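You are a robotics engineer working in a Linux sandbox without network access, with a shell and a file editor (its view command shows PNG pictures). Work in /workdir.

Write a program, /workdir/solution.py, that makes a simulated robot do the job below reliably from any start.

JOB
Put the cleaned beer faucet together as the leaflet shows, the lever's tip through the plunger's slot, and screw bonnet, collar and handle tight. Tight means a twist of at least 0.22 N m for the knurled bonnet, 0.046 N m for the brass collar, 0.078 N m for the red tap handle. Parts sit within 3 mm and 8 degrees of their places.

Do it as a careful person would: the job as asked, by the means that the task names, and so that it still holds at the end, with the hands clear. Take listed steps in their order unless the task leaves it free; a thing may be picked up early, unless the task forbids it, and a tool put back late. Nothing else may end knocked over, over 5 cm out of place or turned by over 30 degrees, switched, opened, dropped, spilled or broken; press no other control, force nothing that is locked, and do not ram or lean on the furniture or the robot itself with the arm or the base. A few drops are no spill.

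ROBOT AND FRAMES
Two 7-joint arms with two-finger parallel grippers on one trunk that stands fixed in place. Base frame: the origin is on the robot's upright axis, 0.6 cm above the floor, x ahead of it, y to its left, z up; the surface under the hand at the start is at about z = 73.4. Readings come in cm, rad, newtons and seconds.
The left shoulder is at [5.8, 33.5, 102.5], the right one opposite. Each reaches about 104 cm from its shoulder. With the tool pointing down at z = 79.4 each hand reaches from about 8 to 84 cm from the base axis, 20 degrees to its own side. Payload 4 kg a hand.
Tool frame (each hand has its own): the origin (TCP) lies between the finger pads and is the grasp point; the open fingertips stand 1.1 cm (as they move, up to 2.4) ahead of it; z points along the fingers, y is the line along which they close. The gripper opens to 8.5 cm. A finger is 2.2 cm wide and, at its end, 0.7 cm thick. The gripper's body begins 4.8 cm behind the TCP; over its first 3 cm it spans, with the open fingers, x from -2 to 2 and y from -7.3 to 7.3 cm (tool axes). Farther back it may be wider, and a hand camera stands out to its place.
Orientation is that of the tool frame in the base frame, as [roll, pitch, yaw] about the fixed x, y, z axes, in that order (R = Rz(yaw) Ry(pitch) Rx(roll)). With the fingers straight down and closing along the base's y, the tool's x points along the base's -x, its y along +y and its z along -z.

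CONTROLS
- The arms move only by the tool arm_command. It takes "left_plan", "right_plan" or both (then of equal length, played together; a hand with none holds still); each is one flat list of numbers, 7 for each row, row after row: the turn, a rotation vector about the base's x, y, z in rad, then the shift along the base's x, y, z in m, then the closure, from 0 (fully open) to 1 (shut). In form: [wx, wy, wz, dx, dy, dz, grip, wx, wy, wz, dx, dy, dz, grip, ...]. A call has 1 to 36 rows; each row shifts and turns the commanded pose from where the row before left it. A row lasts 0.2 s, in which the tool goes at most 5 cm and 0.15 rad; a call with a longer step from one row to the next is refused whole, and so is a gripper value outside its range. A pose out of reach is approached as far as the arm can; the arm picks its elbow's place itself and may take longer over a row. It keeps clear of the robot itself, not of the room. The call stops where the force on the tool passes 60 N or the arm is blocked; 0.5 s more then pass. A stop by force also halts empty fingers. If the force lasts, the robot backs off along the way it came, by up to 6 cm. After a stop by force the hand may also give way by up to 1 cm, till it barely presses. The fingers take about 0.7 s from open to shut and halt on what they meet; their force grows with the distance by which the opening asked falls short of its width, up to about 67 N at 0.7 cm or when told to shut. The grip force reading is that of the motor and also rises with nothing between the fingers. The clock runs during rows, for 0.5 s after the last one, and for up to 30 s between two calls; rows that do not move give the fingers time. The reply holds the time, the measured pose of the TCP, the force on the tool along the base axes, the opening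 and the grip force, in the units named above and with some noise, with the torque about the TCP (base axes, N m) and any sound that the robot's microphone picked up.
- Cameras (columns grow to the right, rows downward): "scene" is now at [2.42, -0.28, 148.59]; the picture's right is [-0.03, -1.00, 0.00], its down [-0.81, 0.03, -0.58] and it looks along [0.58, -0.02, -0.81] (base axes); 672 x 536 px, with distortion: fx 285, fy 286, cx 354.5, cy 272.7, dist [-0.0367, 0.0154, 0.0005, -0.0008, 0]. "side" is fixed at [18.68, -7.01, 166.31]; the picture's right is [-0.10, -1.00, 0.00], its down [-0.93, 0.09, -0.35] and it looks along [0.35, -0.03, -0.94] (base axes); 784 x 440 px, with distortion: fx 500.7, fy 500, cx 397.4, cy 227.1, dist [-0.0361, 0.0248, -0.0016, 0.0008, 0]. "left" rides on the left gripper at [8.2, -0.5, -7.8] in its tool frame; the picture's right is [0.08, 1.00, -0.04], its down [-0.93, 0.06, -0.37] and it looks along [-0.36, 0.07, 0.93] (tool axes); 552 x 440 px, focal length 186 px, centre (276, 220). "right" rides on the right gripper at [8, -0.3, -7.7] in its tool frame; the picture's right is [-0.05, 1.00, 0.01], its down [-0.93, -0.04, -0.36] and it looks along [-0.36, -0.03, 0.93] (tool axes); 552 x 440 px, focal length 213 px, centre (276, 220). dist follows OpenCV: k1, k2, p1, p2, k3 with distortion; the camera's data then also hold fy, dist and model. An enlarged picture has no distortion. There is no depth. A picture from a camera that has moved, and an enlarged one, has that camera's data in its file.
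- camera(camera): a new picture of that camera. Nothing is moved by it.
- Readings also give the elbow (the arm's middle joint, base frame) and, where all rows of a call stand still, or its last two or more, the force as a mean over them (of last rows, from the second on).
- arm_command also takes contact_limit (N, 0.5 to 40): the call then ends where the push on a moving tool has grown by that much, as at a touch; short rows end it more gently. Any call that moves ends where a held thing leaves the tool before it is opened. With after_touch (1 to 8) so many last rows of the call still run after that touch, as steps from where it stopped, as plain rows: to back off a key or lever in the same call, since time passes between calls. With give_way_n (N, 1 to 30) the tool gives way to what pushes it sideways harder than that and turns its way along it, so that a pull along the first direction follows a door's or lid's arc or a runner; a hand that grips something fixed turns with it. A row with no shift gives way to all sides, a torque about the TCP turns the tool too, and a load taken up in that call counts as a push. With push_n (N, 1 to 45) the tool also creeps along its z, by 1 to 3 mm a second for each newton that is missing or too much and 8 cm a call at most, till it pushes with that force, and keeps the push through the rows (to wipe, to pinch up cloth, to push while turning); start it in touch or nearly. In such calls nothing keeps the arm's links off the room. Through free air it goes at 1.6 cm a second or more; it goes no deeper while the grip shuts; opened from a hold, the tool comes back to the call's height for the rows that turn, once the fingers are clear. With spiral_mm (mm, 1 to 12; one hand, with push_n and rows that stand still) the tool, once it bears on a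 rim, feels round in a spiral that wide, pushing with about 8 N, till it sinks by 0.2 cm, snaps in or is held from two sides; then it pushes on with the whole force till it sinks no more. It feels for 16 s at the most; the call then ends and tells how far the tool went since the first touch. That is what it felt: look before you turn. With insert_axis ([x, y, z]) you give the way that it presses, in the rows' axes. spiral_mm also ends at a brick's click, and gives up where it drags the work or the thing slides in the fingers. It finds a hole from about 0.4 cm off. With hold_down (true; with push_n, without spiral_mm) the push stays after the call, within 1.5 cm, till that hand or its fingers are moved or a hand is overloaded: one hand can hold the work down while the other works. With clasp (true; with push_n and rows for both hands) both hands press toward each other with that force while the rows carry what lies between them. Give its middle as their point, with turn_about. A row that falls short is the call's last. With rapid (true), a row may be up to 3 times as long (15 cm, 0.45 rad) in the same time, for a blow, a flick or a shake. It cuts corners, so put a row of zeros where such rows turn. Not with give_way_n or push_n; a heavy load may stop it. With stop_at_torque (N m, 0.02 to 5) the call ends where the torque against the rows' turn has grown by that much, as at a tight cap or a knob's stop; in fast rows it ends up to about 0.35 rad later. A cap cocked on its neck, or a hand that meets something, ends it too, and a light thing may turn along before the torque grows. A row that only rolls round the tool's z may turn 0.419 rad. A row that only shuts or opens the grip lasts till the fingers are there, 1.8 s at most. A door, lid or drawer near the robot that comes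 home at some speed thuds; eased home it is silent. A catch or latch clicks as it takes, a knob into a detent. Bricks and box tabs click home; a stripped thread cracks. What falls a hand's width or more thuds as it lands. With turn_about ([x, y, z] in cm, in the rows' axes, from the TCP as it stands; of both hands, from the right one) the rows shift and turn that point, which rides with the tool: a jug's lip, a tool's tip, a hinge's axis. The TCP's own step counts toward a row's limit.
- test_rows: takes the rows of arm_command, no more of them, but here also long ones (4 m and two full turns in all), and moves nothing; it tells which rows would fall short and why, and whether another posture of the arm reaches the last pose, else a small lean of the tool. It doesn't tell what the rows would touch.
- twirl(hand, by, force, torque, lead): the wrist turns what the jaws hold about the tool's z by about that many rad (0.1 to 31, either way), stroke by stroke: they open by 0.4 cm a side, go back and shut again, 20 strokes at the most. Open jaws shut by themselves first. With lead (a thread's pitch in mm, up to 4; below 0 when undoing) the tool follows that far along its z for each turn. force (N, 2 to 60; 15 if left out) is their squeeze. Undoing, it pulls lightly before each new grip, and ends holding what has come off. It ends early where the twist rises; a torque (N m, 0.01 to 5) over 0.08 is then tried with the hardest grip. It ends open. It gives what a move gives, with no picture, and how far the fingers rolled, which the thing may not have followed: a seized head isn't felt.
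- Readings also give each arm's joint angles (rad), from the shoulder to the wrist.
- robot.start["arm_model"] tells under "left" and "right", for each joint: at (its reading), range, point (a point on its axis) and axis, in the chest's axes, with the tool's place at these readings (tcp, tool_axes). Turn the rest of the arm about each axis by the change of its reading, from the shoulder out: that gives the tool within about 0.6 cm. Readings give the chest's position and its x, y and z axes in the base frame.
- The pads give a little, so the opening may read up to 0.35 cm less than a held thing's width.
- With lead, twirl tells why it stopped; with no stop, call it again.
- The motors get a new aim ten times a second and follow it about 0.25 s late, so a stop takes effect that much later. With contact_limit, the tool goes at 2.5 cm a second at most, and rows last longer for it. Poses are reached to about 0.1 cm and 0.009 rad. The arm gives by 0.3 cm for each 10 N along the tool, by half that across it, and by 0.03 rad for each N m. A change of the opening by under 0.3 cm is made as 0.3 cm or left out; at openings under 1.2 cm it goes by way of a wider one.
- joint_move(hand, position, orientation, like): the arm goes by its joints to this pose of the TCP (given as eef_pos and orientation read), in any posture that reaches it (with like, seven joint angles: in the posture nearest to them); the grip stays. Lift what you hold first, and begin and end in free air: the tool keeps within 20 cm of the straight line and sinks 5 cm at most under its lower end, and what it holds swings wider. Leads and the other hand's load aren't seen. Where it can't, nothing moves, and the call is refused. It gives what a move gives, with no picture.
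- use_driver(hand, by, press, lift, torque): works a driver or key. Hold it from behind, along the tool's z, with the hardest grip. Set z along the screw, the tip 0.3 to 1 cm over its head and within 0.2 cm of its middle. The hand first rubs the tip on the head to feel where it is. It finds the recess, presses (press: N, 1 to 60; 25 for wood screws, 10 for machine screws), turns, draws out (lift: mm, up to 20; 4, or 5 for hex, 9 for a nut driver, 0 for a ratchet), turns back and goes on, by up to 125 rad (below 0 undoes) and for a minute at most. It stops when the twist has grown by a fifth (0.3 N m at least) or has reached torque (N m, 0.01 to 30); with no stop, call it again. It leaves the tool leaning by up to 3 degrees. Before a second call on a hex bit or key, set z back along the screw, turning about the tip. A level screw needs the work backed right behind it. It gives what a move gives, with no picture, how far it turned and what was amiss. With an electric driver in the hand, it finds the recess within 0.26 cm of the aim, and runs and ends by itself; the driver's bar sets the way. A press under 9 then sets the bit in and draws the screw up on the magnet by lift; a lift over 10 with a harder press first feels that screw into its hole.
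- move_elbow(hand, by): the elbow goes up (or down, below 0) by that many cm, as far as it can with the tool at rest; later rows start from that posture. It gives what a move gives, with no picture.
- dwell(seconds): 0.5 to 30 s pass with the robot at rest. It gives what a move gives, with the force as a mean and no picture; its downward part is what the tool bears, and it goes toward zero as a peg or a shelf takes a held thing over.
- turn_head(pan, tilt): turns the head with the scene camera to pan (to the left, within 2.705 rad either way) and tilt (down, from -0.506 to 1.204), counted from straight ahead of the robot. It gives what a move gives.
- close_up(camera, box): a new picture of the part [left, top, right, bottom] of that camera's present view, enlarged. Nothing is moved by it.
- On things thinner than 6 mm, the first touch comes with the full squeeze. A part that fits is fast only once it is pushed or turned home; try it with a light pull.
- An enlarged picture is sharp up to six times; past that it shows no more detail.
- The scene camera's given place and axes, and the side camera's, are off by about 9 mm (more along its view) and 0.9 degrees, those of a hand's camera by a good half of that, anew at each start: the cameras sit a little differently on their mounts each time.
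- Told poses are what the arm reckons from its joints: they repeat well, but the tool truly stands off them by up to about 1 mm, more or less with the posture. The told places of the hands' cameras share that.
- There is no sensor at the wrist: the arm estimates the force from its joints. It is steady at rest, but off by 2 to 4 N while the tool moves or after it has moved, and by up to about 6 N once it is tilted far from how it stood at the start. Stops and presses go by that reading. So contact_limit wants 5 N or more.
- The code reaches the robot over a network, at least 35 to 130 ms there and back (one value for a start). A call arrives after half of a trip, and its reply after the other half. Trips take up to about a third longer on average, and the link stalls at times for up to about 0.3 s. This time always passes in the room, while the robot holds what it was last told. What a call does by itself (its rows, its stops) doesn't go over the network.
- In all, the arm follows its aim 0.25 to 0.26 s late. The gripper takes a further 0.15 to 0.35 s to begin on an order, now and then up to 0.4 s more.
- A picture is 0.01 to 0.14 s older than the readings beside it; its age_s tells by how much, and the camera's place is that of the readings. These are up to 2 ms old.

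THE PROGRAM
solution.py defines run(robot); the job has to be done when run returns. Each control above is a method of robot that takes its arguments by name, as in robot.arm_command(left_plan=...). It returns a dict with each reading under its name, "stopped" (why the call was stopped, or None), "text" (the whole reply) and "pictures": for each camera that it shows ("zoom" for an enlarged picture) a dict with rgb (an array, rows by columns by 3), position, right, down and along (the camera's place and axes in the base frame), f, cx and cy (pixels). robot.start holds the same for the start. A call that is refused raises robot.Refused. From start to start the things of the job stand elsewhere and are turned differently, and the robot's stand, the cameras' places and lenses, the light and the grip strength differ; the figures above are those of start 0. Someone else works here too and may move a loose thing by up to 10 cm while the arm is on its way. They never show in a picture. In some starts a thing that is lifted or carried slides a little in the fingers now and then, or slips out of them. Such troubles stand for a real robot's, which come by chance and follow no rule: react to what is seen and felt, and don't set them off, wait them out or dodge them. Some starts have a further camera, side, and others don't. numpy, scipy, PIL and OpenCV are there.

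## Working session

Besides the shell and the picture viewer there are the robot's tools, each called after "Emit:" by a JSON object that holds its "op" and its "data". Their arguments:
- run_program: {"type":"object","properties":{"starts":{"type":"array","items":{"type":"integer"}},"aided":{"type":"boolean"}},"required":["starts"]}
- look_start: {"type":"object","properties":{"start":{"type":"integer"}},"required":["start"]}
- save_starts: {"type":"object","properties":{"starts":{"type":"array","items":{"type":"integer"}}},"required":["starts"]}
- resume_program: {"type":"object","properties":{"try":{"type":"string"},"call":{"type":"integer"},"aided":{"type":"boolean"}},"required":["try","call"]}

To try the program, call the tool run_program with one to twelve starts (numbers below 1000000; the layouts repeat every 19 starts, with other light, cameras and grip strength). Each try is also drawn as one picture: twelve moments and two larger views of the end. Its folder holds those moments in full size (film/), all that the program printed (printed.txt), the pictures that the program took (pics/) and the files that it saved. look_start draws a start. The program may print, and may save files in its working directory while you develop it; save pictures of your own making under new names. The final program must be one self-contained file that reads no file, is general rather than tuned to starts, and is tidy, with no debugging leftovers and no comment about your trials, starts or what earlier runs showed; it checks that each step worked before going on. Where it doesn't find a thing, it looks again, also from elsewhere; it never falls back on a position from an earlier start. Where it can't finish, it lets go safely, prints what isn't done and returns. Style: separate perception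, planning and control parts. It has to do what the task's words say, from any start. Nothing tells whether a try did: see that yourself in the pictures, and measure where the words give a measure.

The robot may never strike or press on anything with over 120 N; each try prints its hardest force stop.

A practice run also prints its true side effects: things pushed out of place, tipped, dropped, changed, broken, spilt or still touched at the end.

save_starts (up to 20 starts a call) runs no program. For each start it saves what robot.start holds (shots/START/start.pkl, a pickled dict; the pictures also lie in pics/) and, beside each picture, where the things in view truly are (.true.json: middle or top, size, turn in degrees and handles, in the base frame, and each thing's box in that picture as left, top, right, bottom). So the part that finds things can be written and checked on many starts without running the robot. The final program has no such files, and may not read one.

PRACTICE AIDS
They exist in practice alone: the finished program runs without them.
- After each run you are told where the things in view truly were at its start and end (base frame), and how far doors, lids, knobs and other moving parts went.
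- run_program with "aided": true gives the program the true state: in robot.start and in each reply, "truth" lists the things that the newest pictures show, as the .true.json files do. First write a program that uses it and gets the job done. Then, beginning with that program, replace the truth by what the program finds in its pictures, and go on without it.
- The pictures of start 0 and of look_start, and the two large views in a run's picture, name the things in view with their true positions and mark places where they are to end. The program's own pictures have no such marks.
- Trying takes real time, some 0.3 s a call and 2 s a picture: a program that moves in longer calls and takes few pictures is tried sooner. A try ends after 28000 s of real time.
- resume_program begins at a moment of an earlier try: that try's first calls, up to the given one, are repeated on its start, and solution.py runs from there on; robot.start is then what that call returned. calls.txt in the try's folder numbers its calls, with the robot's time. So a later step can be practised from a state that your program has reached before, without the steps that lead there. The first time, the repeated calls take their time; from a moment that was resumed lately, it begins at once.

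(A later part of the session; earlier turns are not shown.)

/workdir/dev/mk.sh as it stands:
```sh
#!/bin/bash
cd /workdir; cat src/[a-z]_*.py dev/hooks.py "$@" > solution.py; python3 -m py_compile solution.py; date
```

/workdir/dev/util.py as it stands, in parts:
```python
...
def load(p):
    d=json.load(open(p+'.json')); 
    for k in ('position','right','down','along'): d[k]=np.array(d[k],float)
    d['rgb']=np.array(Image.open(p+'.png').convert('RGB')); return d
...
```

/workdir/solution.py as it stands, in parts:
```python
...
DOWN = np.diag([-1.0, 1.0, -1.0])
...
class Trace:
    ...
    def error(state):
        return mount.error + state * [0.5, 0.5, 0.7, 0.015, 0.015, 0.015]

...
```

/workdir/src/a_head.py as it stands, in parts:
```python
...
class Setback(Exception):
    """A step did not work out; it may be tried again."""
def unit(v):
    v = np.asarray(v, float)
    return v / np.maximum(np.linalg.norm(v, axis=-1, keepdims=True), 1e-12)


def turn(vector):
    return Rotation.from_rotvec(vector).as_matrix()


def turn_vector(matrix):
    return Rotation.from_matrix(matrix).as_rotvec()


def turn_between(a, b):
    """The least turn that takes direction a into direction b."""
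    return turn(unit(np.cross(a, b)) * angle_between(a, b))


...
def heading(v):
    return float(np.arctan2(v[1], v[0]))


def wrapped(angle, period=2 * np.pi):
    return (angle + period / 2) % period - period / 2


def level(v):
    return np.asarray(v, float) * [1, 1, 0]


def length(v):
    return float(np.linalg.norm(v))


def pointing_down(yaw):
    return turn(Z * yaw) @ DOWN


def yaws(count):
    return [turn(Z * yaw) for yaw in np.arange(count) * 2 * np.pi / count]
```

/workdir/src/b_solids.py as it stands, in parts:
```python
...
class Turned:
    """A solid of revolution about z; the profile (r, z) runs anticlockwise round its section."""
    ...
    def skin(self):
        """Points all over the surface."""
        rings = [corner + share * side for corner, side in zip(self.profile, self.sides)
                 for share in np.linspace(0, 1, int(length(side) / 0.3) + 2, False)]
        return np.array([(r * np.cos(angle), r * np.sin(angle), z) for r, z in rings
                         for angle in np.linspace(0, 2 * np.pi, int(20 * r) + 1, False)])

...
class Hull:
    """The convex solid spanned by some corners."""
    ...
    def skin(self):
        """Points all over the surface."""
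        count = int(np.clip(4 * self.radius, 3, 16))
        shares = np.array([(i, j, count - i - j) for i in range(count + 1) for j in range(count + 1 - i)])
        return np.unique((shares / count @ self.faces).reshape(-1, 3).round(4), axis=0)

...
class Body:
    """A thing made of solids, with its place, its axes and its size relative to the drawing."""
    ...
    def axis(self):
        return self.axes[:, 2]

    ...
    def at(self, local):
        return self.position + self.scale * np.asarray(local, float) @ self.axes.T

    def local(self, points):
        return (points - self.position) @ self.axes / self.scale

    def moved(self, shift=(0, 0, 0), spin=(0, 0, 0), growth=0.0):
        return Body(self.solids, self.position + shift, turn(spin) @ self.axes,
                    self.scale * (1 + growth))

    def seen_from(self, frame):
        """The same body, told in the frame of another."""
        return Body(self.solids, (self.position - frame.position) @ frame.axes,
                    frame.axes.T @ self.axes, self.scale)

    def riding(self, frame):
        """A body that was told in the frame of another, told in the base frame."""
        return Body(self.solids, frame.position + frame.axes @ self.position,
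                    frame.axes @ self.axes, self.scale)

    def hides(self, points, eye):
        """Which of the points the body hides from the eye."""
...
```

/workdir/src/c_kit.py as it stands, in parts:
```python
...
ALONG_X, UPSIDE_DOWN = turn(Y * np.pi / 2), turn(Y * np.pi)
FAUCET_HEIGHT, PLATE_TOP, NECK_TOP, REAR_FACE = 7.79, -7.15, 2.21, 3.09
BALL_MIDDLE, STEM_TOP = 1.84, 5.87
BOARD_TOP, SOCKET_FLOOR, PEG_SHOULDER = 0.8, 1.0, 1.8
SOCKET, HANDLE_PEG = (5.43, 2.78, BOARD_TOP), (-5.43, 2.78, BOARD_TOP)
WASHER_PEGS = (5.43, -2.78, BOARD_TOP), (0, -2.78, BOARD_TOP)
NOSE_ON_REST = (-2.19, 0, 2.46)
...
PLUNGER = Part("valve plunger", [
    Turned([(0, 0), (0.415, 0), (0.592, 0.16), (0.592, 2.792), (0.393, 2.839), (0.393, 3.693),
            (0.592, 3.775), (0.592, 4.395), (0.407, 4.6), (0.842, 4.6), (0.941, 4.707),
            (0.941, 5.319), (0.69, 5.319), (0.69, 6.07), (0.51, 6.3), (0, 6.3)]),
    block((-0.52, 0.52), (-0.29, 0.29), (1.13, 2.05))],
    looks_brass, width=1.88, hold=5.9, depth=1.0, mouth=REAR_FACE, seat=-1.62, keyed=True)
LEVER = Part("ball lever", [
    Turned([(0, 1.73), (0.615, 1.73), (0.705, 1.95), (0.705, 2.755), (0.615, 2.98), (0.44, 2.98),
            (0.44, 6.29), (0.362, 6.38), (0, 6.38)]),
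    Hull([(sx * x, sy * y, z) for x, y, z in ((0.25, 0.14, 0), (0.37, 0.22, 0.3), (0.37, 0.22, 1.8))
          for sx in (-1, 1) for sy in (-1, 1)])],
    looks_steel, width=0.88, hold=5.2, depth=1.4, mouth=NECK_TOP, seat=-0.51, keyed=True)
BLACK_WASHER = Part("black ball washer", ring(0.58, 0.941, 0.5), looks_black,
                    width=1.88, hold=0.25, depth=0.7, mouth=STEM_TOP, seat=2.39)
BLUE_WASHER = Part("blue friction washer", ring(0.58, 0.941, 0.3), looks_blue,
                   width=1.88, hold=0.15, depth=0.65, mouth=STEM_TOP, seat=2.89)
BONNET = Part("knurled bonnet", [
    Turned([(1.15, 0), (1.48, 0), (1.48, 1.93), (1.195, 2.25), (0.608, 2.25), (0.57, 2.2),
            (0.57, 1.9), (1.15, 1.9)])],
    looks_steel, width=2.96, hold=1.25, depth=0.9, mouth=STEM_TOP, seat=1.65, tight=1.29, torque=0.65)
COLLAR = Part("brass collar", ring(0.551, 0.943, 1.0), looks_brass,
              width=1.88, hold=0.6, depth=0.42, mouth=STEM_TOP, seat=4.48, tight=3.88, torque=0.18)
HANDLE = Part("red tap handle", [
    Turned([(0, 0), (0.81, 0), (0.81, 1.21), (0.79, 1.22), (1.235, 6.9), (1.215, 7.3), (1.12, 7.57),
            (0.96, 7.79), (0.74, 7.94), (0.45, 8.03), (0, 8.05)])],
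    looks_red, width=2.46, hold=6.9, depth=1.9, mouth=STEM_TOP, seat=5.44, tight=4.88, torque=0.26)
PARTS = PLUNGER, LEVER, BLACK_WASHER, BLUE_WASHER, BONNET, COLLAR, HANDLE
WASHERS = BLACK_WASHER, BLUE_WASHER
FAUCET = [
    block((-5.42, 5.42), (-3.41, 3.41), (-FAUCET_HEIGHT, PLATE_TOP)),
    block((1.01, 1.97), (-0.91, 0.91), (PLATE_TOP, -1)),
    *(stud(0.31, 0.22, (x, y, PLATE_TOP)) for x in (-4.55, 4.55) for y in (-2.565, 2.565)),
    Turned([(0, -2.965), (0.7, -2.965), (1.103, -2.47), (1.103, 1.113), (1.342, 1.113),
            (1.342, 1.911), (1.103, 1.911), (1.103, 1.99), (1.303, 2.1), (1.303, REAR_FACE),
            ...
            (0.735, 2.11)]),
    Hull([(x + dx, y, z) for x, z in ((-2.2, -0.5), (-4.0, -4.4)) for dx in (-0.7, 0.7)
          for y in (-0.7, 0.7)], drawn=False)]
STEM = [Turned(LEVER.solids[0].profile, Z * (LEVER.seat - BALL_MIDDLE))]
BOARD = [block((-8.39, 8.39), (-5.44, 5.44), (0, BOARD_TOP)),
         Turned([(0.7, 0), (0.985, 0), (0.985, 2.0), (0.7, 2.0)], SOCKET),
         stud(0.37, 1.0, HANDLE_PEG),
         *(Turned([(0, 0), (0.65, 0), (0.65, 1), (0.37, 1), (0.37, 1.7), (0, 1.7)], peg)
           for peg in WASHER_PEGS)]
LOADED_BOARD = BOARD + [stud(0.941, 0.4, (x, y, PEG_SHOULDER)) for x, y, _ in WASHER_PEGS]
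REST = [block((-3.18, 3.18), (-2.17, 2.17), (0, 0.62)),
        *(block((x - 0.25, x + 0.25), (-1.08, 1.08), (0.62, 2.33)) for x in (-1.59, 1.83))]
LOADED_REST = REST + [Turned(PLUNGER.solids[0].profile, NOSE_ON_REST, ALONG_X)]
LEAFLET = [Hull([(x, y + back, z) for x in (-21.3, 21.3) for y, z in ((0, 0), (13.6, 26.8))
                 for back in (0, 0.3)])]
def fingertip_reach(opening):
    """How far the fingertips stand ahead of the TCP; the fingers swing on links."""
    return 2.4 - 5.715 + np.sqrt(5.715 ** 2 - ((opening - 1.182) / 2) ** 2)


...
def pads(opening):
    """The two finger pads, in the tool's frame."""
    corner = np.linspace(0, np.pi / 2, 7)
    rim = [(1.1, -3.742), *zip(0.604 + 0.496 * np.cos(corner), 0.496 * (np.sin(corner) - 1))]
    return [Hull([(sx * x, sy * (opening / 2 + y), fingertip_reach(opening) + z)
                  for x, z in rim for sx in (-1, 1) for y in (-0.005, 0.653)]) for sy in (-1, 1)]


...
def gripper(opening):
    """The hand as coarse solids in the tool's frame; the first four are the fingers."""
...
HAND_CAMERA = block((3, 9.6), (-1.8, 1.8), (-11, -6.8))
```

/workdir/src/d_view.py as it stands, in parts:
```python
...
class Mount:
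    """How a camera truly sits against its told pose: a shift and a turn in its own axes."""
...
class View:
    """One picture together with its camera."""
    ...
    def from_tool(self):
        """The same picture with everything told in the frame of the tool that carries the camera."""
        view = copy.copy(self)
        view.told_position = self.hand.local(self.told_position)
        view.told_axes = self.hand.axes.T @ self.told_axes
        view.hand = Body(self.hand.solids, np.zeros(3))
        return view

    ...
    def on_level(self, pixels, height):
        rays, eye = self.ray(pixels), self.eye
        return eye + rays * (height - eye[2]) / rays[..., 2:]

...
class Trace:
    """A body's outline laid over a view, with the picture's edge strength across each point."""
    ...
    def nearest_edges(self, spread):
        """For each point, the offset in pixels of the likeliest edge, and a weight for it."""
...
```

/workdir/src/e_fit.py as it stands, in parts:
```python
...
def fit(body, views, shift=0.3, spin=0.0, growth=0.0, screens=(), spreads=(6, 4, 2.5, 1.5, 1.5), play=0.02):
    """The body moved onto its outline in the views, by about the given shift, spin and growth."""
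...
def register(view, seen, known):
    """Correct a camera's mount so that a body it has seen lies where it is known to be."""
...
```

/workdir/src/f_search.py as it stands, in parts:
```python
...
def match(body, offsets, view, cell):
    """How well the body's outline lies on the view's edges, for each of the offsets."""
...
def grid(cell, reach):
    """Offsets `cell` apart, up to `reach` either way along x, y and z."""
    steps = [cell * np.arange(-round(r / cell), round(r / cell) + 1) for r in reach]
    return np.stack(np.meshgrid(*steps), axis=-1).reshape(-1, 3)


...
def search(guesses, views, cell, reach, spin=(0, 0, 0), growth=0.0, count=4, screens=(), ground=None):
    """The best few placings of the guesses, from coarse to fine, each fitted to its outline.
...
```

View /workdir/tmp/m.png

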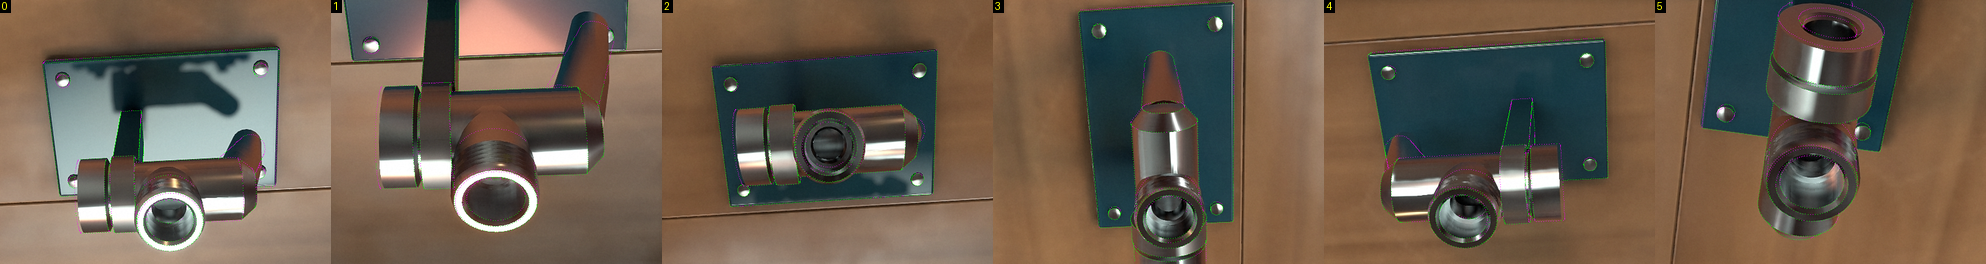

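```bash
cd /workdir; python3 - <<'E'
s=open('src/c_kit.py').read()
s=s.replace('''    Hull([(x + dx, y, z) for x, z in ((-2.2, -0.5), (-4.0, -4.4)) for dx in (-0.7, 0.7)
          for y in (-0.7, 0.7)], drawn=False)]''','''    Turned([(0, 0), (0.6, 0), (0.82, 3.4), (0, 3.4)], (-3.55, 0, -3.9), turn(0.36 * Y), drawn=False)]''')
open('src/c_kit.py','w').write(s)
E
cat > src/g_bench.py <<'E'
# ======================================================================================
# Perception: the things on the table
# ======================================================================================

def spot(solids, views, height, scale=1.0, growth=0.0, cell=0.55, turns=yaws(40), reach=(24, 32, 0)):
    """The best placing of a thing that stands at a known height anywhere in the views."""
    found = []
    for view in views:
        middle = view.on_level(view.size / 2, height)
        guesses = [Body(solids, middle, axes, scale) for axes in turns]
        found += search(guesses, [view], cell, reach, Z * np.pi / 20, growth)
    return max(found, key=lambda body: body.support)


def measure_faucet(rough, views):
    """Place and size of the faucet, from hand pictures taken some way apart."""
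    guesses = [rough.moved(growth=more) for more in (-0.03, 0, 0.03)]
    found = search(guesses, views, 0.25, (4, 4, 2.5), 0.05 * Z, 0.012, count=2)[0]
    return fit(found, views, 0.3, 0.02 * Z, 0.02)


def lying(part):
    """The axes of a part that lies on its side, and the height of its foot."""
    profile = part.solids[0].profile
    sides = ConvexHull(np.vstack([profile, profile * [-1, 1]])).equations
    out, up, offset = max(sides[sides[:, 0] > 0.9], key=lambda side: side[1] * part.height / 2 + side[2])
    return turn(Y * np.arctan2(out, -up)), -offset


class Bench:
    """What is known of the things on the table."""

    FOUND = 0.3

    def __init__(self, faucet):
        self.faucet, self.scale = faucet, faucet.scale
        self.table = faucet.at(-Z * FAUCET_HEIGHT)[2]
        self.stands = {}  # the board, the plunger's rest and the leaflet
        self.loose = {}   # where each loose part was seen last
        self.fitted = {}  # how far along its way in each part on the faucet sits

    def goal(self, part, along, spin=np.eye(3)):
        """A part on its way into the faucet."""
        axes = self.faucet.axes @ (ALONG_X if part is PLUNGER else np.eye(3)) @ spin
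        return Body(part.solids, self.faucet.position + axes[:, 2] * along * self.scale, axes, self.scale)

    def along(self, part, body):
        return self.goal(part, 0).local(body.position)[2]

    def bodies(self, but=None):
        parts = {**self.loose, **{part: self.goal(part, along) for part, along in self.fitted.items()}}
        return [self.faucet, *(body for key, body in {**self.stands, **parts}.items() if key != but)]

    def ceiling(self):
        """A height that clears the faucet and all its parts."""
        return max(body.skin[:, 2].max() for body in self.bodies(but="leaflet")) + 1.5

    def ground(self, points, part=None):
        """The height of what would carry a part at each of the points."""
        heights = np.full(np.shape(points)[:-1], self.table)
        for stand in filter(None, (self.faucet, self.stands.get("rest"), self.stands.get("board"))):
            corner = stand.solids[0].corners.max(axis=0)
            heights = np.where((abs(stand.local(points)) < corner)[..., :2].all(axis=-1),
                               stand.at(corner)[2], heights)
        holders, height = (WASHER_PEGS, PEG_SHOULDER) if part in WASHERS else ([SOCKET], SOCKET_FLOOR)
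        if part in (LEVER, *WASHERS) and "board" in self.stands:
            for holder in self.stands["board"].at(holders):
                heights = np.where(np.linalg.norm(level(points - holder), axis=-1) < 0.55,
                                   self.table + height * self.scale, heights)
        return heights

    # ---- stands

    def find_stands(self, views, wide_view):
        board = spot(LOADED_BOARD, views, self.table, self.scale, cell=0.7)
        rest = spot(LOADED_REST, views, self.table, self.scale, cell=0.4)
        facing = [axes for axes in yaws(40) if axes[0, 1] > 0.7]
        leaflet = spot(LEAFLET, [wide_view], self.table, 1.0, 0.04, 1.6, facing, (36, 48, 0))
        for name, solids, body in (("board", BOARD, board), ("rest", REST, rest), ("leaflet", LEAFLET, leaflet)):
            show(name, body)  # DEV
            if body.support > 0.35:
                self.stands[name] = Body(solids, body.position, body.axes, body.scale)

    def follow_board(self, view):
        """Fit the board anew; tells whether it is still about where it was."""
        board = search([self.stands["board"]], [view], 0.25, (1.2, 1.2, 0), 0.05 * Z, count=1,
                       screens=self.bodies(but="board"))[0]
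        show("board", board)  # DEV
        if board.support > self.FOUND:
            self.stands["board"] = board
        return board.support > self.FOUND

    def follow_faucet(self, views, screens=()):
        """Fit the faucet anew, so that the errors of this arm's posture drop out."""
        faucet = fit(self.faucet, views, 0.2, 0.01 * Z, screens=[*self.bodies()[1:], *screens],
                     spreads=(10, 6, 4, 2.5, 1.5, 1.5))
        show("faucet", faucet)  # DEV
        if faucet.support > self.FOUND:
            self.faucet = faucet

    # ---- parts

    def _likeliest(self, part, candidates, views):
        others = self.bodies(but=part)
        for body in candidates:
            colours = np.vstack([view.colours(body, others) for view in views])
            likeness = np.mean(part.looks(*colours.T)) if len(colours) else 0
            body.detail = body.support, likeness, np.median(colours, axis=0) if len(colours) else 0  # DEV
            body.support *= min(1, likeness / 0.5)
        candidates.sort(key=lambda body: -body.support)  # DEV
        for body in candidates[:2]: show(part.name, body)  # DEV
        best = max(candidates, key=lambda body: body.support)
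        return best if best.support > self.FOUND else None

    def track(self, part, last, views, reach):
        """The part, if it is within `reach` of where it was and rests in the same way."""
        upright = abs(last.axis[2]) > 0.9
        turns = yaws(1 if upright or reach < 3 else 24)
        guesses = [Body(part.solids, last.middle + spin @ (last.position - last.middle), spin @ last.axes,
                        self.scale) for spin in turns]
        ground = None if part is PLUNGER else lambda points: self.ground(points, part)
        found = search(guesses, views, 0.16 if upright else 0.25, (reach, reach, 0),
                       Z * (0 if upright else np.pi / 12), count=3 if reach < 3 else 8,
                       screens=self.bodies(but=part), ground=ground)
        return self._likeliest(part, found, views)

    def find(self, part, view, near):
        """The part, if it rests in any way near the given point."""
        axes, height = lying(part)
        postures = [] if part in WASHERS else [(spin @ axes, height) for spin in yaws(24)]
        postures += [(np.eye(3), 0)] * (part is not PLUNGER) + [(UPSIDE_DOWN, part.height)] * (part is BONNET)
        guesses = [Body(part.solids, level(near - axes[:, 2] * part.height / 2)
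                        + Z * (self.ground(near, part) + height * self.scale), axes, self.scale)
                   for axes, height in postures]
        found = search(guesses, [view], 0.2, (5, 5, 0), Z * np.pi / 12, count=6,
                       screens=self.bodies(but=part), ground=lambda points: self.ground(points, part))
        return self._likeliest(part, found, [view])

    def stem_top(self, views, screens):
        """The top of the lever, which may lean in the neck."""
        upright = Body(STEM, self.faucet.at(Z * BALL_MIDDLE), self.faucet.axes, self.scale)
        screens = [*self.bodies(but=LEVER), *screens]
        leaning = [upright.moved(spin=spin) for spin in grid(0.04, (0.2, 0.2, 0))]
        likeliest = max(leaning, key=lambda stem: sum(match(stem, np.zeros((1, 3)), view, 0.1) for view in views))
        stem, other = (fit(guess, views, 0.015, 0.03, screens=screens) for guess in (upright, likeliest))
        show("stem", stem); show("stem", other)  # DEV
        return (other if other.support > stem.support + 0.1 else stem).at(Z * (STEM_TOP - BALL_MIDDLE))

    def on_faucet(self, part, view, expected):
        """How far along its way in the part is seen to sit, or None."""
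        guess = self.goal(part, expected)
        reach = (0.6, 0.6, 0) if part is PLUNGER else (0, 0, 0.8)
        screens = self.bodies(but=part)
        found = [fit(body, [view], 0.03, 0.02, screens=screens)
                 for body in (guess, *search([guess], [view], 0.1, reach, count=2, screens=screens))]
        best = self._likeliest(part, found, [view])
        return best and self.along(part, best)


def in_hand(part, held, view):
    """How the part lies in the fingers now; it may have slid or swung between the pads."""
    view = view.from_tool()
    pivot = held.at(Z * part.hold)
    swung = [Body(held.solids, pivot + turn(Y * angle) @ (held.position - pivot),
                  turn(Y * angle) @ held.axes, held.scale) for angle in np.linspace(-0.6, 0.6, 13)]
    slid = search(swung, [view], 0.1, (1.2, 0, 1.8), 0.1 * Y, count=2)
    same, *others = (fit(body, [view], (0.06, 0.04, 0.06), (0.01, 0.02, 0.01)) for body in (held, *slid))
    other = max(others, key=lambda body: body.support)
    show("held was", held); show("held same", same); show("held other", other)  # DEV
    return other if other.support > same.support + 0.08 else same


def key_turned(body, views, screens, angles):
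    """The lever or plunger, turned about its axis to where its blade or slot is seen."""
    def score(angle):
        key = Body(body.solids[1:], body.position, body.axes @ turn(Z * angle), body.scale)
        traces = [Trace(key, view, 5, [shank, *screens], gap=2.0) for view in views]
        offsets, trust = np.hstack([trace.nearest_edges(2) for trace in traces])
        return np.sum(trust * np.exp(-0.5 * (offsets / 1.5) ** 2)) / (len(trust) + 10)

    shank = Body(body.solids[:1], body.position, body.axes, body.scale)
    scores = [score(angle) for angle in angles]
    note("key", np.degrees(angles[int(np.argmax(scores))]), np.round(scores, 2))  # DEV
    return body.moved(spin=body.axis * angles[int(np.argmax(scores))])


E
cat > src/h_plan.py <<'E'
# ======================================================================================
# Planning
# ======================================================================================

UPPER_ARM, FOREARM, WRIST_TO_TCP, REACH = 42.1, 31.4, 30.95, 72.3
SPARE = 1.0      # how much wider than a part the jaws open
STAND_OFF = 2.2  # how far before the faucet a held part waits while the hand looks


def carrier(held, body):
    """The pose of the hand that brings a held body to the given place."""
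    axes = body.axes @ held.axes.T
    return pose(body.position - axes @ held.position, axes)


def wrist(arm, hand):
    return hand.position - WRIST_TO_TCP * hand.axis - arm.shoulder


def within_reach(arm, hand):
    """The pose, leaned outward as far as the arm needs to get there."""
    for _ in range(60):
        if length(wrist(arm, hand)) < REACH + 0.3:
            break
        hand = hand.moved(spin=0.015 * unit(np.cross(hand.axis, hand.position - arm.shoulder)))
    return hand


def strain(arm, hand):
    """How awkward a pose is for the arm; infinite if its joints can't do it."""
    way = wrist(arm, hand)
    span = length(way)
    if not 32 < span < REACH:
        return np.inf
    way = way / span
    dip = np.arccos((span ** 2 + FOREARM ** 2 - UPPER_ARM ** 2) / (2 * span * FOREARM))
    forearm = (way * np.cos(dip) - unit(Z - way * way[2]) * np.sin(dip)) @ hand.axes
    bend, roll = np.arccos(forearm[2]), arm.sign * heading(-forearm) % (2 * np.pi)
    if not (0.45 < bend < 1.95 and 0.25 < roll < 4.7):
        return np.inf
    return 2 * np.arccos(min(-hand.axis[2], 1)) + 0.04 * (roll - 1.8) ** 2 + 0.08 * max(span - 69, 0)


class Surroundings:
    """The things that a hand has to keep clear of."""

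    def __init__(self, bench, but):
        self.bodies, self.table = bench.bodies(but), bench.table
        skins = [skin for body in self.bodies for skin in body.skins]
        self.points = np.vstack(skins)
        self.firsts = np.cumsum([0] + [len(skin) for skin in skins[:-1]])

    def crowding(self, hand, opening):
        """How cramped a pose is; infinite if the hand would touch something."""
        solids = gripper(round(opening, 1))
        fingers, bulk = pads(round(opening, 1)) + solids[2:4], solids[4:] + [HAND_CAMERA]
        if min(hand.at(solid.corners)[:, 2].min() for solid in bulk) < self.table + 0.8:
            return np.inf
        points = hand.local(self.points)
        gaps = np.ones(len(points))
        for group, margin in ((fingers, 0.9), (bulk, 3.0)):
            for solid in group:
                near = ((points - solid.middle) ** 2).sum(axis=1) < (solid.radius + margin) ** 2
                gaps[near] = np.minimum(gaps[near], solid.gaps(points[near]) / margin)
        gaps = np.minimum.reduceat(gaps, self.firsts)
        return np.inf if gaps.min() < 0.04 else float(np.sum((1 - gaps) ** 2))

    def blindness(self, hand, point):
        """A cost for a pose from above which the hand's camera can't see the point."""
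        eye = hand.at(HAND_CAMERA.corners.max(axis=0) * [0.85, 0, 1]) + 3 * Z
        return 0.7 * any(body.hides(point[None], eye)[0] for body in self.bodies)


def grasp(part, body, spin, pitch):
    """The hand's pose with the pads closed across the part's axis, pitched about the closing line."""
    axes = body.axes @ spin @ pitch @ DOWN
    beyond = part.depth * body.scale - fingertip_reach(part.width * body.scale)
    return pose(body.at(Z * part.hold) + axes[:, 2] * beyond, axes)


def grasps(part, body, floor):
    """The ways to take a part where it rests, with the fingertips above the floor."""
    if part is PLUNGER:
        spins, pitches = yaws(90), [-np.pi / 2]
    elif body.axis[2] > 0.9:
        spins, pitches = yaws(24), np.radians(np.arange(-24, 25, 4))
    else:
        upward = turn(Z * heading(body.axes[2]))
        spins, pitches = [upward @ spin for spin in yaws(2)], np.radians(np.arange(-90, 91, 5))
    tips = np.vstack([pad.corners for pad in pads(round(part.width * body.scale, 1))])
    for pitch in turn(np.outer(pitches, Y)):
        for spin in spins:
            hand = grasp(part, body, spin, pitch)
            if hand.axis[2] < -0.6:
                hand.position[2] += max(floor + 0.12 - hand.at(tips)[:, 2].min(), 0)
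                yield hand


def release_point(part, held):
    """How far in a part is carried; one with fingertips beyond its foot slides the last bit."""
    tips = np.vstack([pad.corners for pad in pads(round(part.width * held.scale, 1))])
    return part.seat + max(0.08 - held.local(tips)[:, 2].min(), 0)


def plan_placing(arm, part, held, bench, surroundings, bound=np.inf):
    """The cost and the turn about its axis with which a held part is best put on the faucet."""
    options, seated = [], bench.goal(part, release_point(part, held))
    back = seated.axis * ((part.mouth - part.seat) * bench.scale + STAND_OFF)
    for spin in yaws(2 if part.keyed else 24):
        hand = carrier(held, pose(seated.position, seated.axes @ spin))
        options.append((max(strain(arm, hand), strain(arm, pose(hand.position + back, hand.axes))), spin, hand))
    best = bound, None
    for cost, spin, hand in sorted(options, key=lambda option: option[0]):
        if cost >= best[0]:
            break
        cost += surroundings.crowding(hand.moved(0.5 * seated.axis), part.width * bench.scale + SPARE) / 4
        if cost < best[0]:
            best = cost, spin
    return best


def plan_pick(arms, part, bench):
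    """The arm and the grasp with which a part is best taken to the faucet."""
    body, surroundings = bench.loose[part], Surroundings(bench, but=part)
    options = [(max(strain(arm, hand), strain(arm, pose(hand.position + 4 * Z, hand.axes))), arm, hand)
               for hand in grasps(part, body, bench.ground(body.middle)) for arm in arms]
    best = np.inf, None, None
    for cost, arm, hand in sorted(options, key=lambda option: option[0]):
        if cost >= best[0]:
            break
        cost += surroundings.crowding(hand, part.width * bench.scale + SPARE)
        if cost < best[0]:
            cost += surroundings.blindness(hand, body.middle)
            more, spin = plan_placing(arm, part, body.seen_from(hand), bench, surroundings, best[0] - cost)
            if spin is not None:
                best = cost + more, arm, hand
    if best[1] is None:
        raise Setback(f"there is no way to take the {part.name}")
    note("plan", part.name, best[0], best[1].side, best[1].split(best[2].axes))  # DEV
    return best[1:]


def plan_twirl(arms, part, bench):
    """The arm, and its turn about the part's axis, with which a part is best screwed down."""
    def cost(option):
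        arm, spin = option
        hand = grasp(part, bench.goal(part, part.seat + 1), spin, np.eye(3))
        return strain(arm, hand) + 0.005 * length(hand.position - arm.position)

    best = min(((arm, spin) for arm in arms for spin in yaws(24)), key=cost)
    if cost(best) == np.inf:
        raise Setback(f"no hand reaches the {part.name} from above")
    return best


def overhead(arm, hand, ceiling, load=None):
    """The pose raised until the hand and its load clear the ceiling."""
    points = [solid.corners for solid in (*gripper(round(arm.opening, 1)), HAND_CAMERA)]
    lowest = hand.at(np.vstack(points + ([load.skin] if load else [])))[:, 2].min()
    return within_reach(arm, hand.moved(Z * max(ceiling - lowest, 0)))


E
cat > src/k_arm.py <<'E'
# ======================================================================================
# Control: the arms and the cameras
# ======================================================================================

def lens_of(picture):
    return picture["f"], np.array([picture["cx"], picture["cy"]]), np.array(np.shape(picture["rgb"])[1::-1])


def zoom_box(lens, seen, span):
    """The part of a camera's view that holds `span` cm round a point given in its axes."""
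    f, centre, size = lens
    middle = centre + f * seen[:2] / seen[2]
    zoom = np.clip(size[1] * seen[2] ** 2 / (2 * span * f * length(seen)), 1.05, 6)
    half = size / zoom / 2
    middle = np.clip(middle, half, size - half)
    return [float(v) for v in (*(middle - half), *(middle + half))]


class Head:
    """The scene camera on the head."""

    def __init__(self, robot):
        self.robot, self.mount = robot, Mount()
        robot.turn_head(pan=0.0, tilt=0.9)
        self.picture = robot.camera(camera="scene")["pictures"]["scene"]

    def look(self, point, span):
        eye, axes = View(self.picture, Mount()).pose()
        box = zoom_box(lens_of(self.picture), (point - eye) @ axes, span)
        picture = self.robot.close_up(camera="scene", box=box)["pictures"]["zoom"]
        view = View(picture, self.mount)
        keep(None, view, picture)  # DEV
        return view


class Arm:
    """One arm with its gripper and its camera."""

    OPEN = 8.5
    STEP = 0.1  # the arm takes up its aim in steps of this length

    def __init__(self, robot, side):
        self.robot, self.side = robot, side
        self.sign = 1 if side == "left" else -1
        self.shoulder = np.array(robot.start["chest position"]) + [5.8, 33.5 * self.sign, 0]
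        self.mount, self.camera_seats = Mount(), []
        self._read(robot.start)
        self.aim, self.opening = self.pose, min(self.width, self.OPEN)
        picture = robot.start["pictures"].get(side) or robot.camera(camera=side)["pictures"][side]
        self.lens = lens_of(picture)
        self._view(picture)

    # ---- readings

    @property
    def pose(self):
        return pose(self.position, self.axes)

    def _read(self, reply):
        def reading(name):
            return np.array(reply[f"{self.side}_{name}"], float)

        self.position, self.width = reading("eef_pos"), float(reading("width"))
        self.axes = Rotation.from_euler("xyz", reading("orientation")).as_matrix()
        self.force = reading("mean force" if f"{self.side}_mean force" in reply else "force")

    def _call(self, control, **arguments):
        reply = control(**arguments)
        self._read(reply)
        trace(self, reply, arguments)  # DEV
        return reply

    # ---- camera

    def _view(self, picture):
        view = View(picture, self.mount)
        self.camera_seats.append(self.axes.T @ np.c_[view.told_axes, view.told_position - self.position])
        seat = np.median(self.camera_seats, axis=0)
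        self.camera = pose(seat[:, 3], Rotation.from_matrix(seat[:, :3]).as_matrix())
        hand = carrier(self.camera, pose(view.told_position, view.told_axes))
        view.hand = Body(gripper(round(self.width, 1)), hand.position, hand.axes)
        keep(self, view, picture)  # DEV
        return view

    def look(self, point, span):
        """An enlarged picture that shows at least `span` cm round the point."""
        seen = (self.camera.riding(self).local(point) - self.mount.error[:3]) @ turn(self.mount.error[3:])
        reply = self.robot.close_up(camera=self.side, box=zoom_box(self.lens, seen, span))
        return self._view(reply["pictures"]["zoom"])

    # ---- moves

    def split(self, axes):
        """An orientation as a lean off the vertical and a yaw within the wrist's range."""
        lean = turn_between(-Z, axes[:, 2])
        yaw = heading(-(lean.T @ axes)[:, 0])
        return np.r_[turn_vector(lean), wrapped(yaw - 2 * self.sign) + 2 * self.sign]

    def _rows(self, stations, step):
        """Rows that lead the aim through the stations."""
        rows = []
        for before, after in zip([self.aim, *stations], stations):
            start, end, axes = self.split(before.axes), self.split(after.axes), before.axes
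            way, swing = after.position - before.position, length((end - start)[:3]) + abs(end[3] - start[3])
            count = int(np.ceil(max(length(way) / step, swing / 0.14, 1)))
            for between in np.linspace(start, end, count + 1)[1:]:
                following = turn(between[:3]) @ pointing_down(between[3])
                rows.append(np.r_[turn_vector(following @ axes.T), way / count / 100])
                axes = following
        return rows

    def play(self, stations=(), step=4.0, rest=1, **options):
        """Go through the stations and stand still for some rows; tells why it stopped early, if so."""
        rows = self._rows(stations, step) + [np.zeros(6)] * rest
        closure = np.clip(1 - self.opening / self.OPEN, 0, 1)
        for first in range(0, len(rows), 36):
            plan = [float(v) for row in rows[first:first + 36] for v in (*row, closure)]
            stopped = self._call(self.robot.arm_command, **{f"{self.side}_plan": plan}, **options)["stopped"]
            if stopped:
                self.aim = self.pose
                return stopped
        self.aim = stations[-1] if stations else self.aim
        return None

    def go(self, *stations, step=4.0, **options):
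        """Go through stations in free air."""
        for route in (stations, stations[-1:]):
            stopped = self.play(route, step, **options)
            if stopped:
                raise Setback(stopped)
            miss = self.aim.seen_from(self)
            if length(miss.position) < 0.3 and length(turn_vector(miss.axes)) < 0.04:
                return
            self.aim = self.pose
        raise Setback(f"the {self.side} hand fell short of its goal")

    def settle(self, point, target):
        """Bring a point that rides with the tool as close to its target as the arm's steps allow."""
        for _ in range(4):
            miss = target - self.pose.at(point)
            if abs(miss).max() < 0.6 * self.STEP:
                return
            slack = np.clip(self.aim.position - self.position, -0.7 * self.STEP, 0.7 * self.STEP)
            self.aim = pose(self.position + slack, self.aim.axes)
            steps = np.where(abs(miss) < 0.6 * self.STEP, 0, np.round(miss / self.STEP))
            self.go(pose(self.position + self.STEP * steps, self.aim.axes))

    def feel_in(self, direction):
        """Press lightly and feel round until the held part sinks in."""
        self.play(rest=3, push_n=8, spiral_mm=3, insert_axis=[float(v) for v in direction])
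        self.aim = self.pose

    def jaws(self, opening):
        self.opening = opening
        self.play(rest=3)

    def twirl(self, by, torque):
        """Screw what lies between the jaws; gives how far they rolled and whether the torque was met."""
        reply = self._call(self.robot.twirl, hand=self.side, by=by, force=15, torque=torque,
                           lead=float(np.copysign(1.5, by)))
        self.aim, self.opening = self.pose, self.width
        return abs(reply.get("fingers rolled", 0)), "torque asked" in (reply["stopped"] or "")


E
cat > src/m_job.py <<'E'
# ======================================================================================
# Control: the job
# ======================================================================================

class Assembly:
    TABLE = 73.4  # about where the table is, until the faucet is measured

    def __init__(self, robot):
        self.robot = robot
        self.arms = [Arm(robot, side) for side in ("left", "right")]
        self.head = self.bench = None

    # ---- getting about

    def park(self, arm):
        """Take an arm out of the way of the other, and out of the head's sight."""
        aside = pose([30, 46 * arm.sign, 100], DOWN)
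        if length(arm.position - aside.position) > 2:
            arm.go(overhead(arm, arm.pose, self.bench.ceiling() if self.bench else 0), aside)

    def travel(self, arm, hand, load=None):
        """Go over everything to above the pose."""
        for other in self.arms:
            if other is not arm:
                self.park(other)
        ceiling = self.bench.ceiling()
        arm.go(overhead(arm, arm.pose, ceiling, load), overhead(arm, hand, ceiling, load))

    # ---- looking round

    def table_views(self):
        return [self.head.look(np.array([59, y, self.TABLE]), 23) for y in (30, 0, -30)]

    def survey(self):
        for arm in self.arms:
            self.park(arm)
        self.head = Head(self.robot)
        tag("survey")  # DEV
        views = self.table_views()
        rough = spot(FAUCET, views, self.TABLE + FAUCET_HEIGHT, growth=0.045)
        close_view = self.head.look(rough.middle, 10)
        rough = fit(rough, [close_view], (0.3, 0.3, 0), 0.02 * Z, 0.02)
        show("rough", rough)  # DEV
        far, near = sorted(self.arms, key=lambda arm: -length(rough.position - arm.shoulder))
        self.calibrate(far, rough)
        self.park(far)
        self.calibrate(near, rough)
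        hand_views = []
        tag("faucet")  # DEV
        for offset in ((-3, 6, 9), (3, 0, 9), (-3, -6, 9)):
            near.go(within_reach(near, pose(rough.position + offset, pointing_down(0.3 * near.sign))))
            hand_views.append(near.look(rough.position - 3 * Z, 7.5))
        self.bench = Bench(measure_faucet(rough, hand_views))
        show("faucet", self.bench.faucet)  # DEV
        register(close_view, rough, self.bench.faucet)
        self.park(near)
        self.take_stock(views)

    def calibrate(self, arm, faucet):
        tag("fingers")  # DEV
        arm.go(within_reach(arm, pose(faucet.position + [-14, 0, 13], pointing_down(0.3 * arm.sign))))
        views = []
        for opening, sides in ((arm.OPEN, (-1, 1)), (2.0, (0,))):
            arm.jaws(opening)
            for side in sides:
                pad = arm.pose.at([0.3, side * (opening / 2 + 0.3), fingertip_reach(opening) - 2])
                views.append((arm.width, arm.look(pad, 2.5)))
        support = calibrate(arm.mount, views)
        note("mount", arm.side, arm.mount.error, support)  # DEV
        arm.opening = arm.OPEN

    def take_stock(self, views):
        bench = self.bench
        tag("stock")  # DEV
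        bench.find_stands(views, self.head.look(bench.faucet.position + 22 * X, 38))
        view = self.head.look(bench.stands["board"].position + 2 * Z, 11)
        bench.follow_board(view)
        board, rest = bench.stands["board"], bench.stands["rest"]
        bench.loose[PLUNGER] = Body(PLUNGER.solids, rest.at(NOSE_ON_REST), rest.axes @ ALONG_X, bench.scale)
        for part in (HANDLE, BONNET, LEVER, BLUE_WASHER, BLACK_WASHER, COLLAR):
            guess = Body(part.solids, board.at(Z * BOARD_TOP), board.axes, bench.scale)
            found = bench.track(part, guess, [view], 11)
            if found:
                bench.loose[part] = found


E
cat > dev/hooks.py <<'E'

import pickle, time, traceback
np.set_printoptions(precision=3, suppress=True, linewidth=260)
_LOG=open('log.txt','w'); _print=print
def print(*a): _print(*a,file=_LOG,flush=True); _print(*a)
def note(*a): _print('   ',*a,file=_LOG,flush=True)
KEPT=[]; TAG=['']; TRUTH={}; NCALL=[0]
SKIP=('t:','left_','right_','chest','head pan','left joints','right joints')
def truth_in(r):
    for t in r.get('truth',[]) or []: TRUTH[t['name']]=t
def trace(arm, r, a):
    truth_in(r)
    extra=' | '.join(l for l in r['text'].split('\n') if not l.startswith(SKIP))
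    opts={k:(np.round(v,3).tolist() if not isinstance(v,(str,bool)) else v) for k,v in a.items() if not k.endswith('_plan') and k!='hand'}
    plan=a.get(arm.side+'_plan'); d=''
    if plan: P=np.reshape(plan,(-1,7)); d='n%d d%s'%(len(P),np.round(P[:,3:6].sum(0)*100,2))
    s=arm.split(arm.axes)
    _print(f"  [{r['t']:.1f}] {arm.side[0]} {d} {opts or ''} p{np.round(arm.position,2)} lean{np.round(s[:2],3)} yaw{s[3]:.3f} f{np.round(arm.force,1)} w{arm.width} g{r[arm.side+'_gripper_force']} {extra}",file=_LOG,flush=True)
def keep(arm, view, picture):
    d={k:v for k,v in picture.items() if k!='rgb'}
    KEPT.append(dict(pic=d,tag=TAG[0],side=arm.side if arm else 'scene',p=arm.position if arm else None,R=arm.axes if arm else None,w=arm.width if arm else None,hand=(view.hand.position,view.hand.axes) if arm else None,e=view.mount.error.copy(),truth=dict(TRUTH),state=snapshot()))
    view.number=len(KEPT)-1; note('view',view.number,arm.side if arm else 'head')
JOB=[None]
def pack(b): return (b.position.tolist(),b.axes.tolist(),float(b.scale))
def snapshot():
    j=JOB[0]
    if not j or not j.bench: return None
    b=j.bench
    return dict(faucet=pack(b.faucet),table=float(b.table),stands={k:pack(v) for k,v in b.stands.items()},loose={k.name:pack(v) for k,v in b.loose.items()},fitted={k.name:float(v) for k,v in b.fitted.items()},mounts=[a.mount.error.tolist() for a in j.arms]+[j.head.mount.error.tolist()],held=pack(j.held) if getattr(j,'held',None) else None)
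def dump(): pickle.dump(KEPT,open('kept.pkl','wb')); note('cpu',time.process_time())
def tag(t): TAG[0]=t; _print('##',t,'cpu %.0f'%time.process_time(),file=_LOG,flush=True)
def show(name,b):
    t=TRUTH.get(name); P={p.name:p for p in PARTS}.get(name)
    err=' ERR%s'%np.round(b.at(Z*P.height/2)-t['centre'],2) if t and P else ''
    note('FIT',name,b.position,'x',np.round(b.axes[:,0],2),'z',b.axis,'s%.3f sup%.2f'%(b.scale,b.support),*[np.round(x,2) for x in getattr(b,'detail',())],err); return b
def true(name):
    t=TRUTH.get(name); note('TRUE',name,t and (t['centre'],t['yaw'],t['tilt'],t['foot_top_z'])); return t
E
cat > dev/e12.py <<'E'
def run(robot):
  try:
    truth_in(robot.start); job=JOB[0]=Assembly(robot); job.survey(); b=job.bench
    for n in ('drying board','plunger rest','faucet leaflet'): true(n)
    for part in PARTS:
        tag(part.name)
        try: arm,hand=plan_pick(job.arms,part,b)
        except (Setback,KeyError) as e: print('no plan',part.name); continue
        if part in (PLUNGER,LEVER,COLLAR,BLACK_WASHER):
            arm.opening=part.width*b.scale+1; job.travel(arm,hand); v=arm.look(b.loose[part].middle,9); arm.play()
            if part is not PLUNGER: b.follow_board(v)
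            b.track(part,b.loose[part],[v],1.5)
  finally: dump()
E
dev/mk.sh dev/e12.py
```

```text
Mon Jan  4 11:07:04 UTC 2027
```

Emit:
{"op": "run_program", "data": {"starts": [8,11], "aided": true}}

```text
start 8: the program crashed; ended at 22 s after 10 calls; force stops 0; side effects: none; picture: runs/018_start8/film.png
truly, at the start (base frame, cm): valve plunger middle [78.0, -14.0, 76.3], turned -100.0 degrees; ball lever middle [61.5, 29.1, 78.2], turned -60.0 degrees; black ball washer middle [54.6, 27.5, 75.9], turned -101.0 degrees; blue friction washer middle [54.0, 33.3, 75.8], turned 127.0 degrees; knurled bonnet middle [52.9, 40.3, 75.8], turned -177.0 degrees; brass collar middle [60.2, 34.9, 75.1], turned 128.0 degrees; red tap handle middle [57.5, 38.3, 78.9], turned 166.0 degrees; drying board middle [56.7, 33.6, 75.2], turned -81.0 degrees
truly, at the end (base frame, cm): valve plunger middle [78.0, -14.0, 76.3], turned -100.0 degrees; ball lever middle [61.5, 29.1, 78.2], turned -60.0 degrees; black ball washer middle [54.6, 27.5, 75.9], turned -101.0 degrees; blue friction washer middle [54.0, 33.3, 75.8], turned 127.0 degrees; knurled bonnet middle [52.9, 40.3, 75.8], turned -177.0 degrees; brass collar middle [60.2, 34.9, 75.1], turned 128.0 degrees; red tap handle middle [57.5, 38.3, 78.9], turned 166.0 degrees; drying board middle [56.7, 33.6, 75.2], turned -81.0 degrees; plunger rest middle [78.1, -13.0, 75.0], turned -100.0 degrees; white spacer middle [57.9, -35.7, 75.5], turned -51.0 degrees; faucet leaflet middle [82.1, 20.4, 88.0], turned -84.0 degrees
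Traceback (most recent call last):
  File "solution.py", line 1342, in run
    truth_in(robot.start); job=JOB[0]=Assembly(robot); job.survey(); b=job.bench
                                                       ~~~~~~~~~~^^
  File "solution.py", line 1261, in survey
    self.calibrate(far, rough)
    ~~~~~~~~~~~~~~^^^^^^^^^^^^
  File "solution.py", line 1277, in calibrate
    arm.go(within_reach(arm, pose(faucet.position + [-14, 0, 13], pointing_down(0.3 * arm.sign))))
    ~~~~~~^^^^^^^^^^^^^^^^^^^^^^^^^^^^^^^^^^^^^^^^^^^^^^^^^^^^^^^^^^^^^^^^^^^^^^^^^^^^^^^^^^^^^^^^
  File "solution.py", line 1187, in go
    raise Setback(f"the {self.side} hand fell short of its goal")
<run_path>.Setback: the right hand fell short of its goal

start 11: the program ran to its end; ended at 109 s after 45 calls; force stops 0; side effects: none; picture: runs/018_start11/film.png
truly, at the start (base frame, cm): valve plunger middle [55.9, -30.3, 76.9], turned -109.0 degrees; ball lever middle [74.7, 6.2, 78.8], turned -73.0 degrees; black ball washer middle [68.8, 4.4, 76.5], turned 106.0 degrees; blue friction washer middle [67.2, 10.2, 76.4], turned -68.0 degrees; knurled bonnet middle [66.0, 14.3, 76.4], turned 160.0 degrees; brass collar middle [71.7, 12.5, 75.7], turned -123.0 degrees; red tap handle middle [70.9, 19.3, 79.5], turned -166.0 degrees; plunger rest middle [56.2, -29.3, 75.5], turned -109.0 degrees; faucet leaflet middle [89.7, -20.0, 87.1], turned -110.0 degrees; drying board middle [70.1, 11.0, 75.8], turned -73.0 degrees
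truly, at the end (base frame, cm): valve plunger middle [55.9, -30.3, 76.9], turned -109.0 degrees; ball lever middle [74.7, 6.2, 78.8], turned -73.0 degrees; black ball washer middle [68.8, 4.4, 76.5], turned 106.0 degrees; blue friction washer middle [67.2, 10.2, 76.4], turned -68.0 degrees; knurled bonnet middle [66.0, 14.3, 76.4], turned 160.0 degrees; brass collar middle [71.7, 12.5, 75.7], turned -123.0 degrees; red tap handle middle [70.9, 19.3, 79.5], turned -166.0 degrees; drying board middle [70.1, 11.0, 75.8], turned -73.0 degrees; white spacer middle [36.0, -60.5, 76.2], turned -105.0 degrees; white spacer middle [42.1, -62.7, 76.2], turned -141.0 degrees; rubber bumper middle [37.3, -70.5, 75.2], turned -105.0 degrees; faucet leaflet middle [89.7, -20.0, 87.1], turned -110.0 degrees; rubber bumper middle [45.0, -72.6, 75.2], turned -105.0 degrees; plunger rest middle [56.2, -29.3, 75.5], turned -109.0 degrees; scrap tray middle [62.0, -59.6, 75.7], turned -160.0 degrees; black rod grip middle [54.7, -75.1, 78.3], turned -105.0 degrees
```

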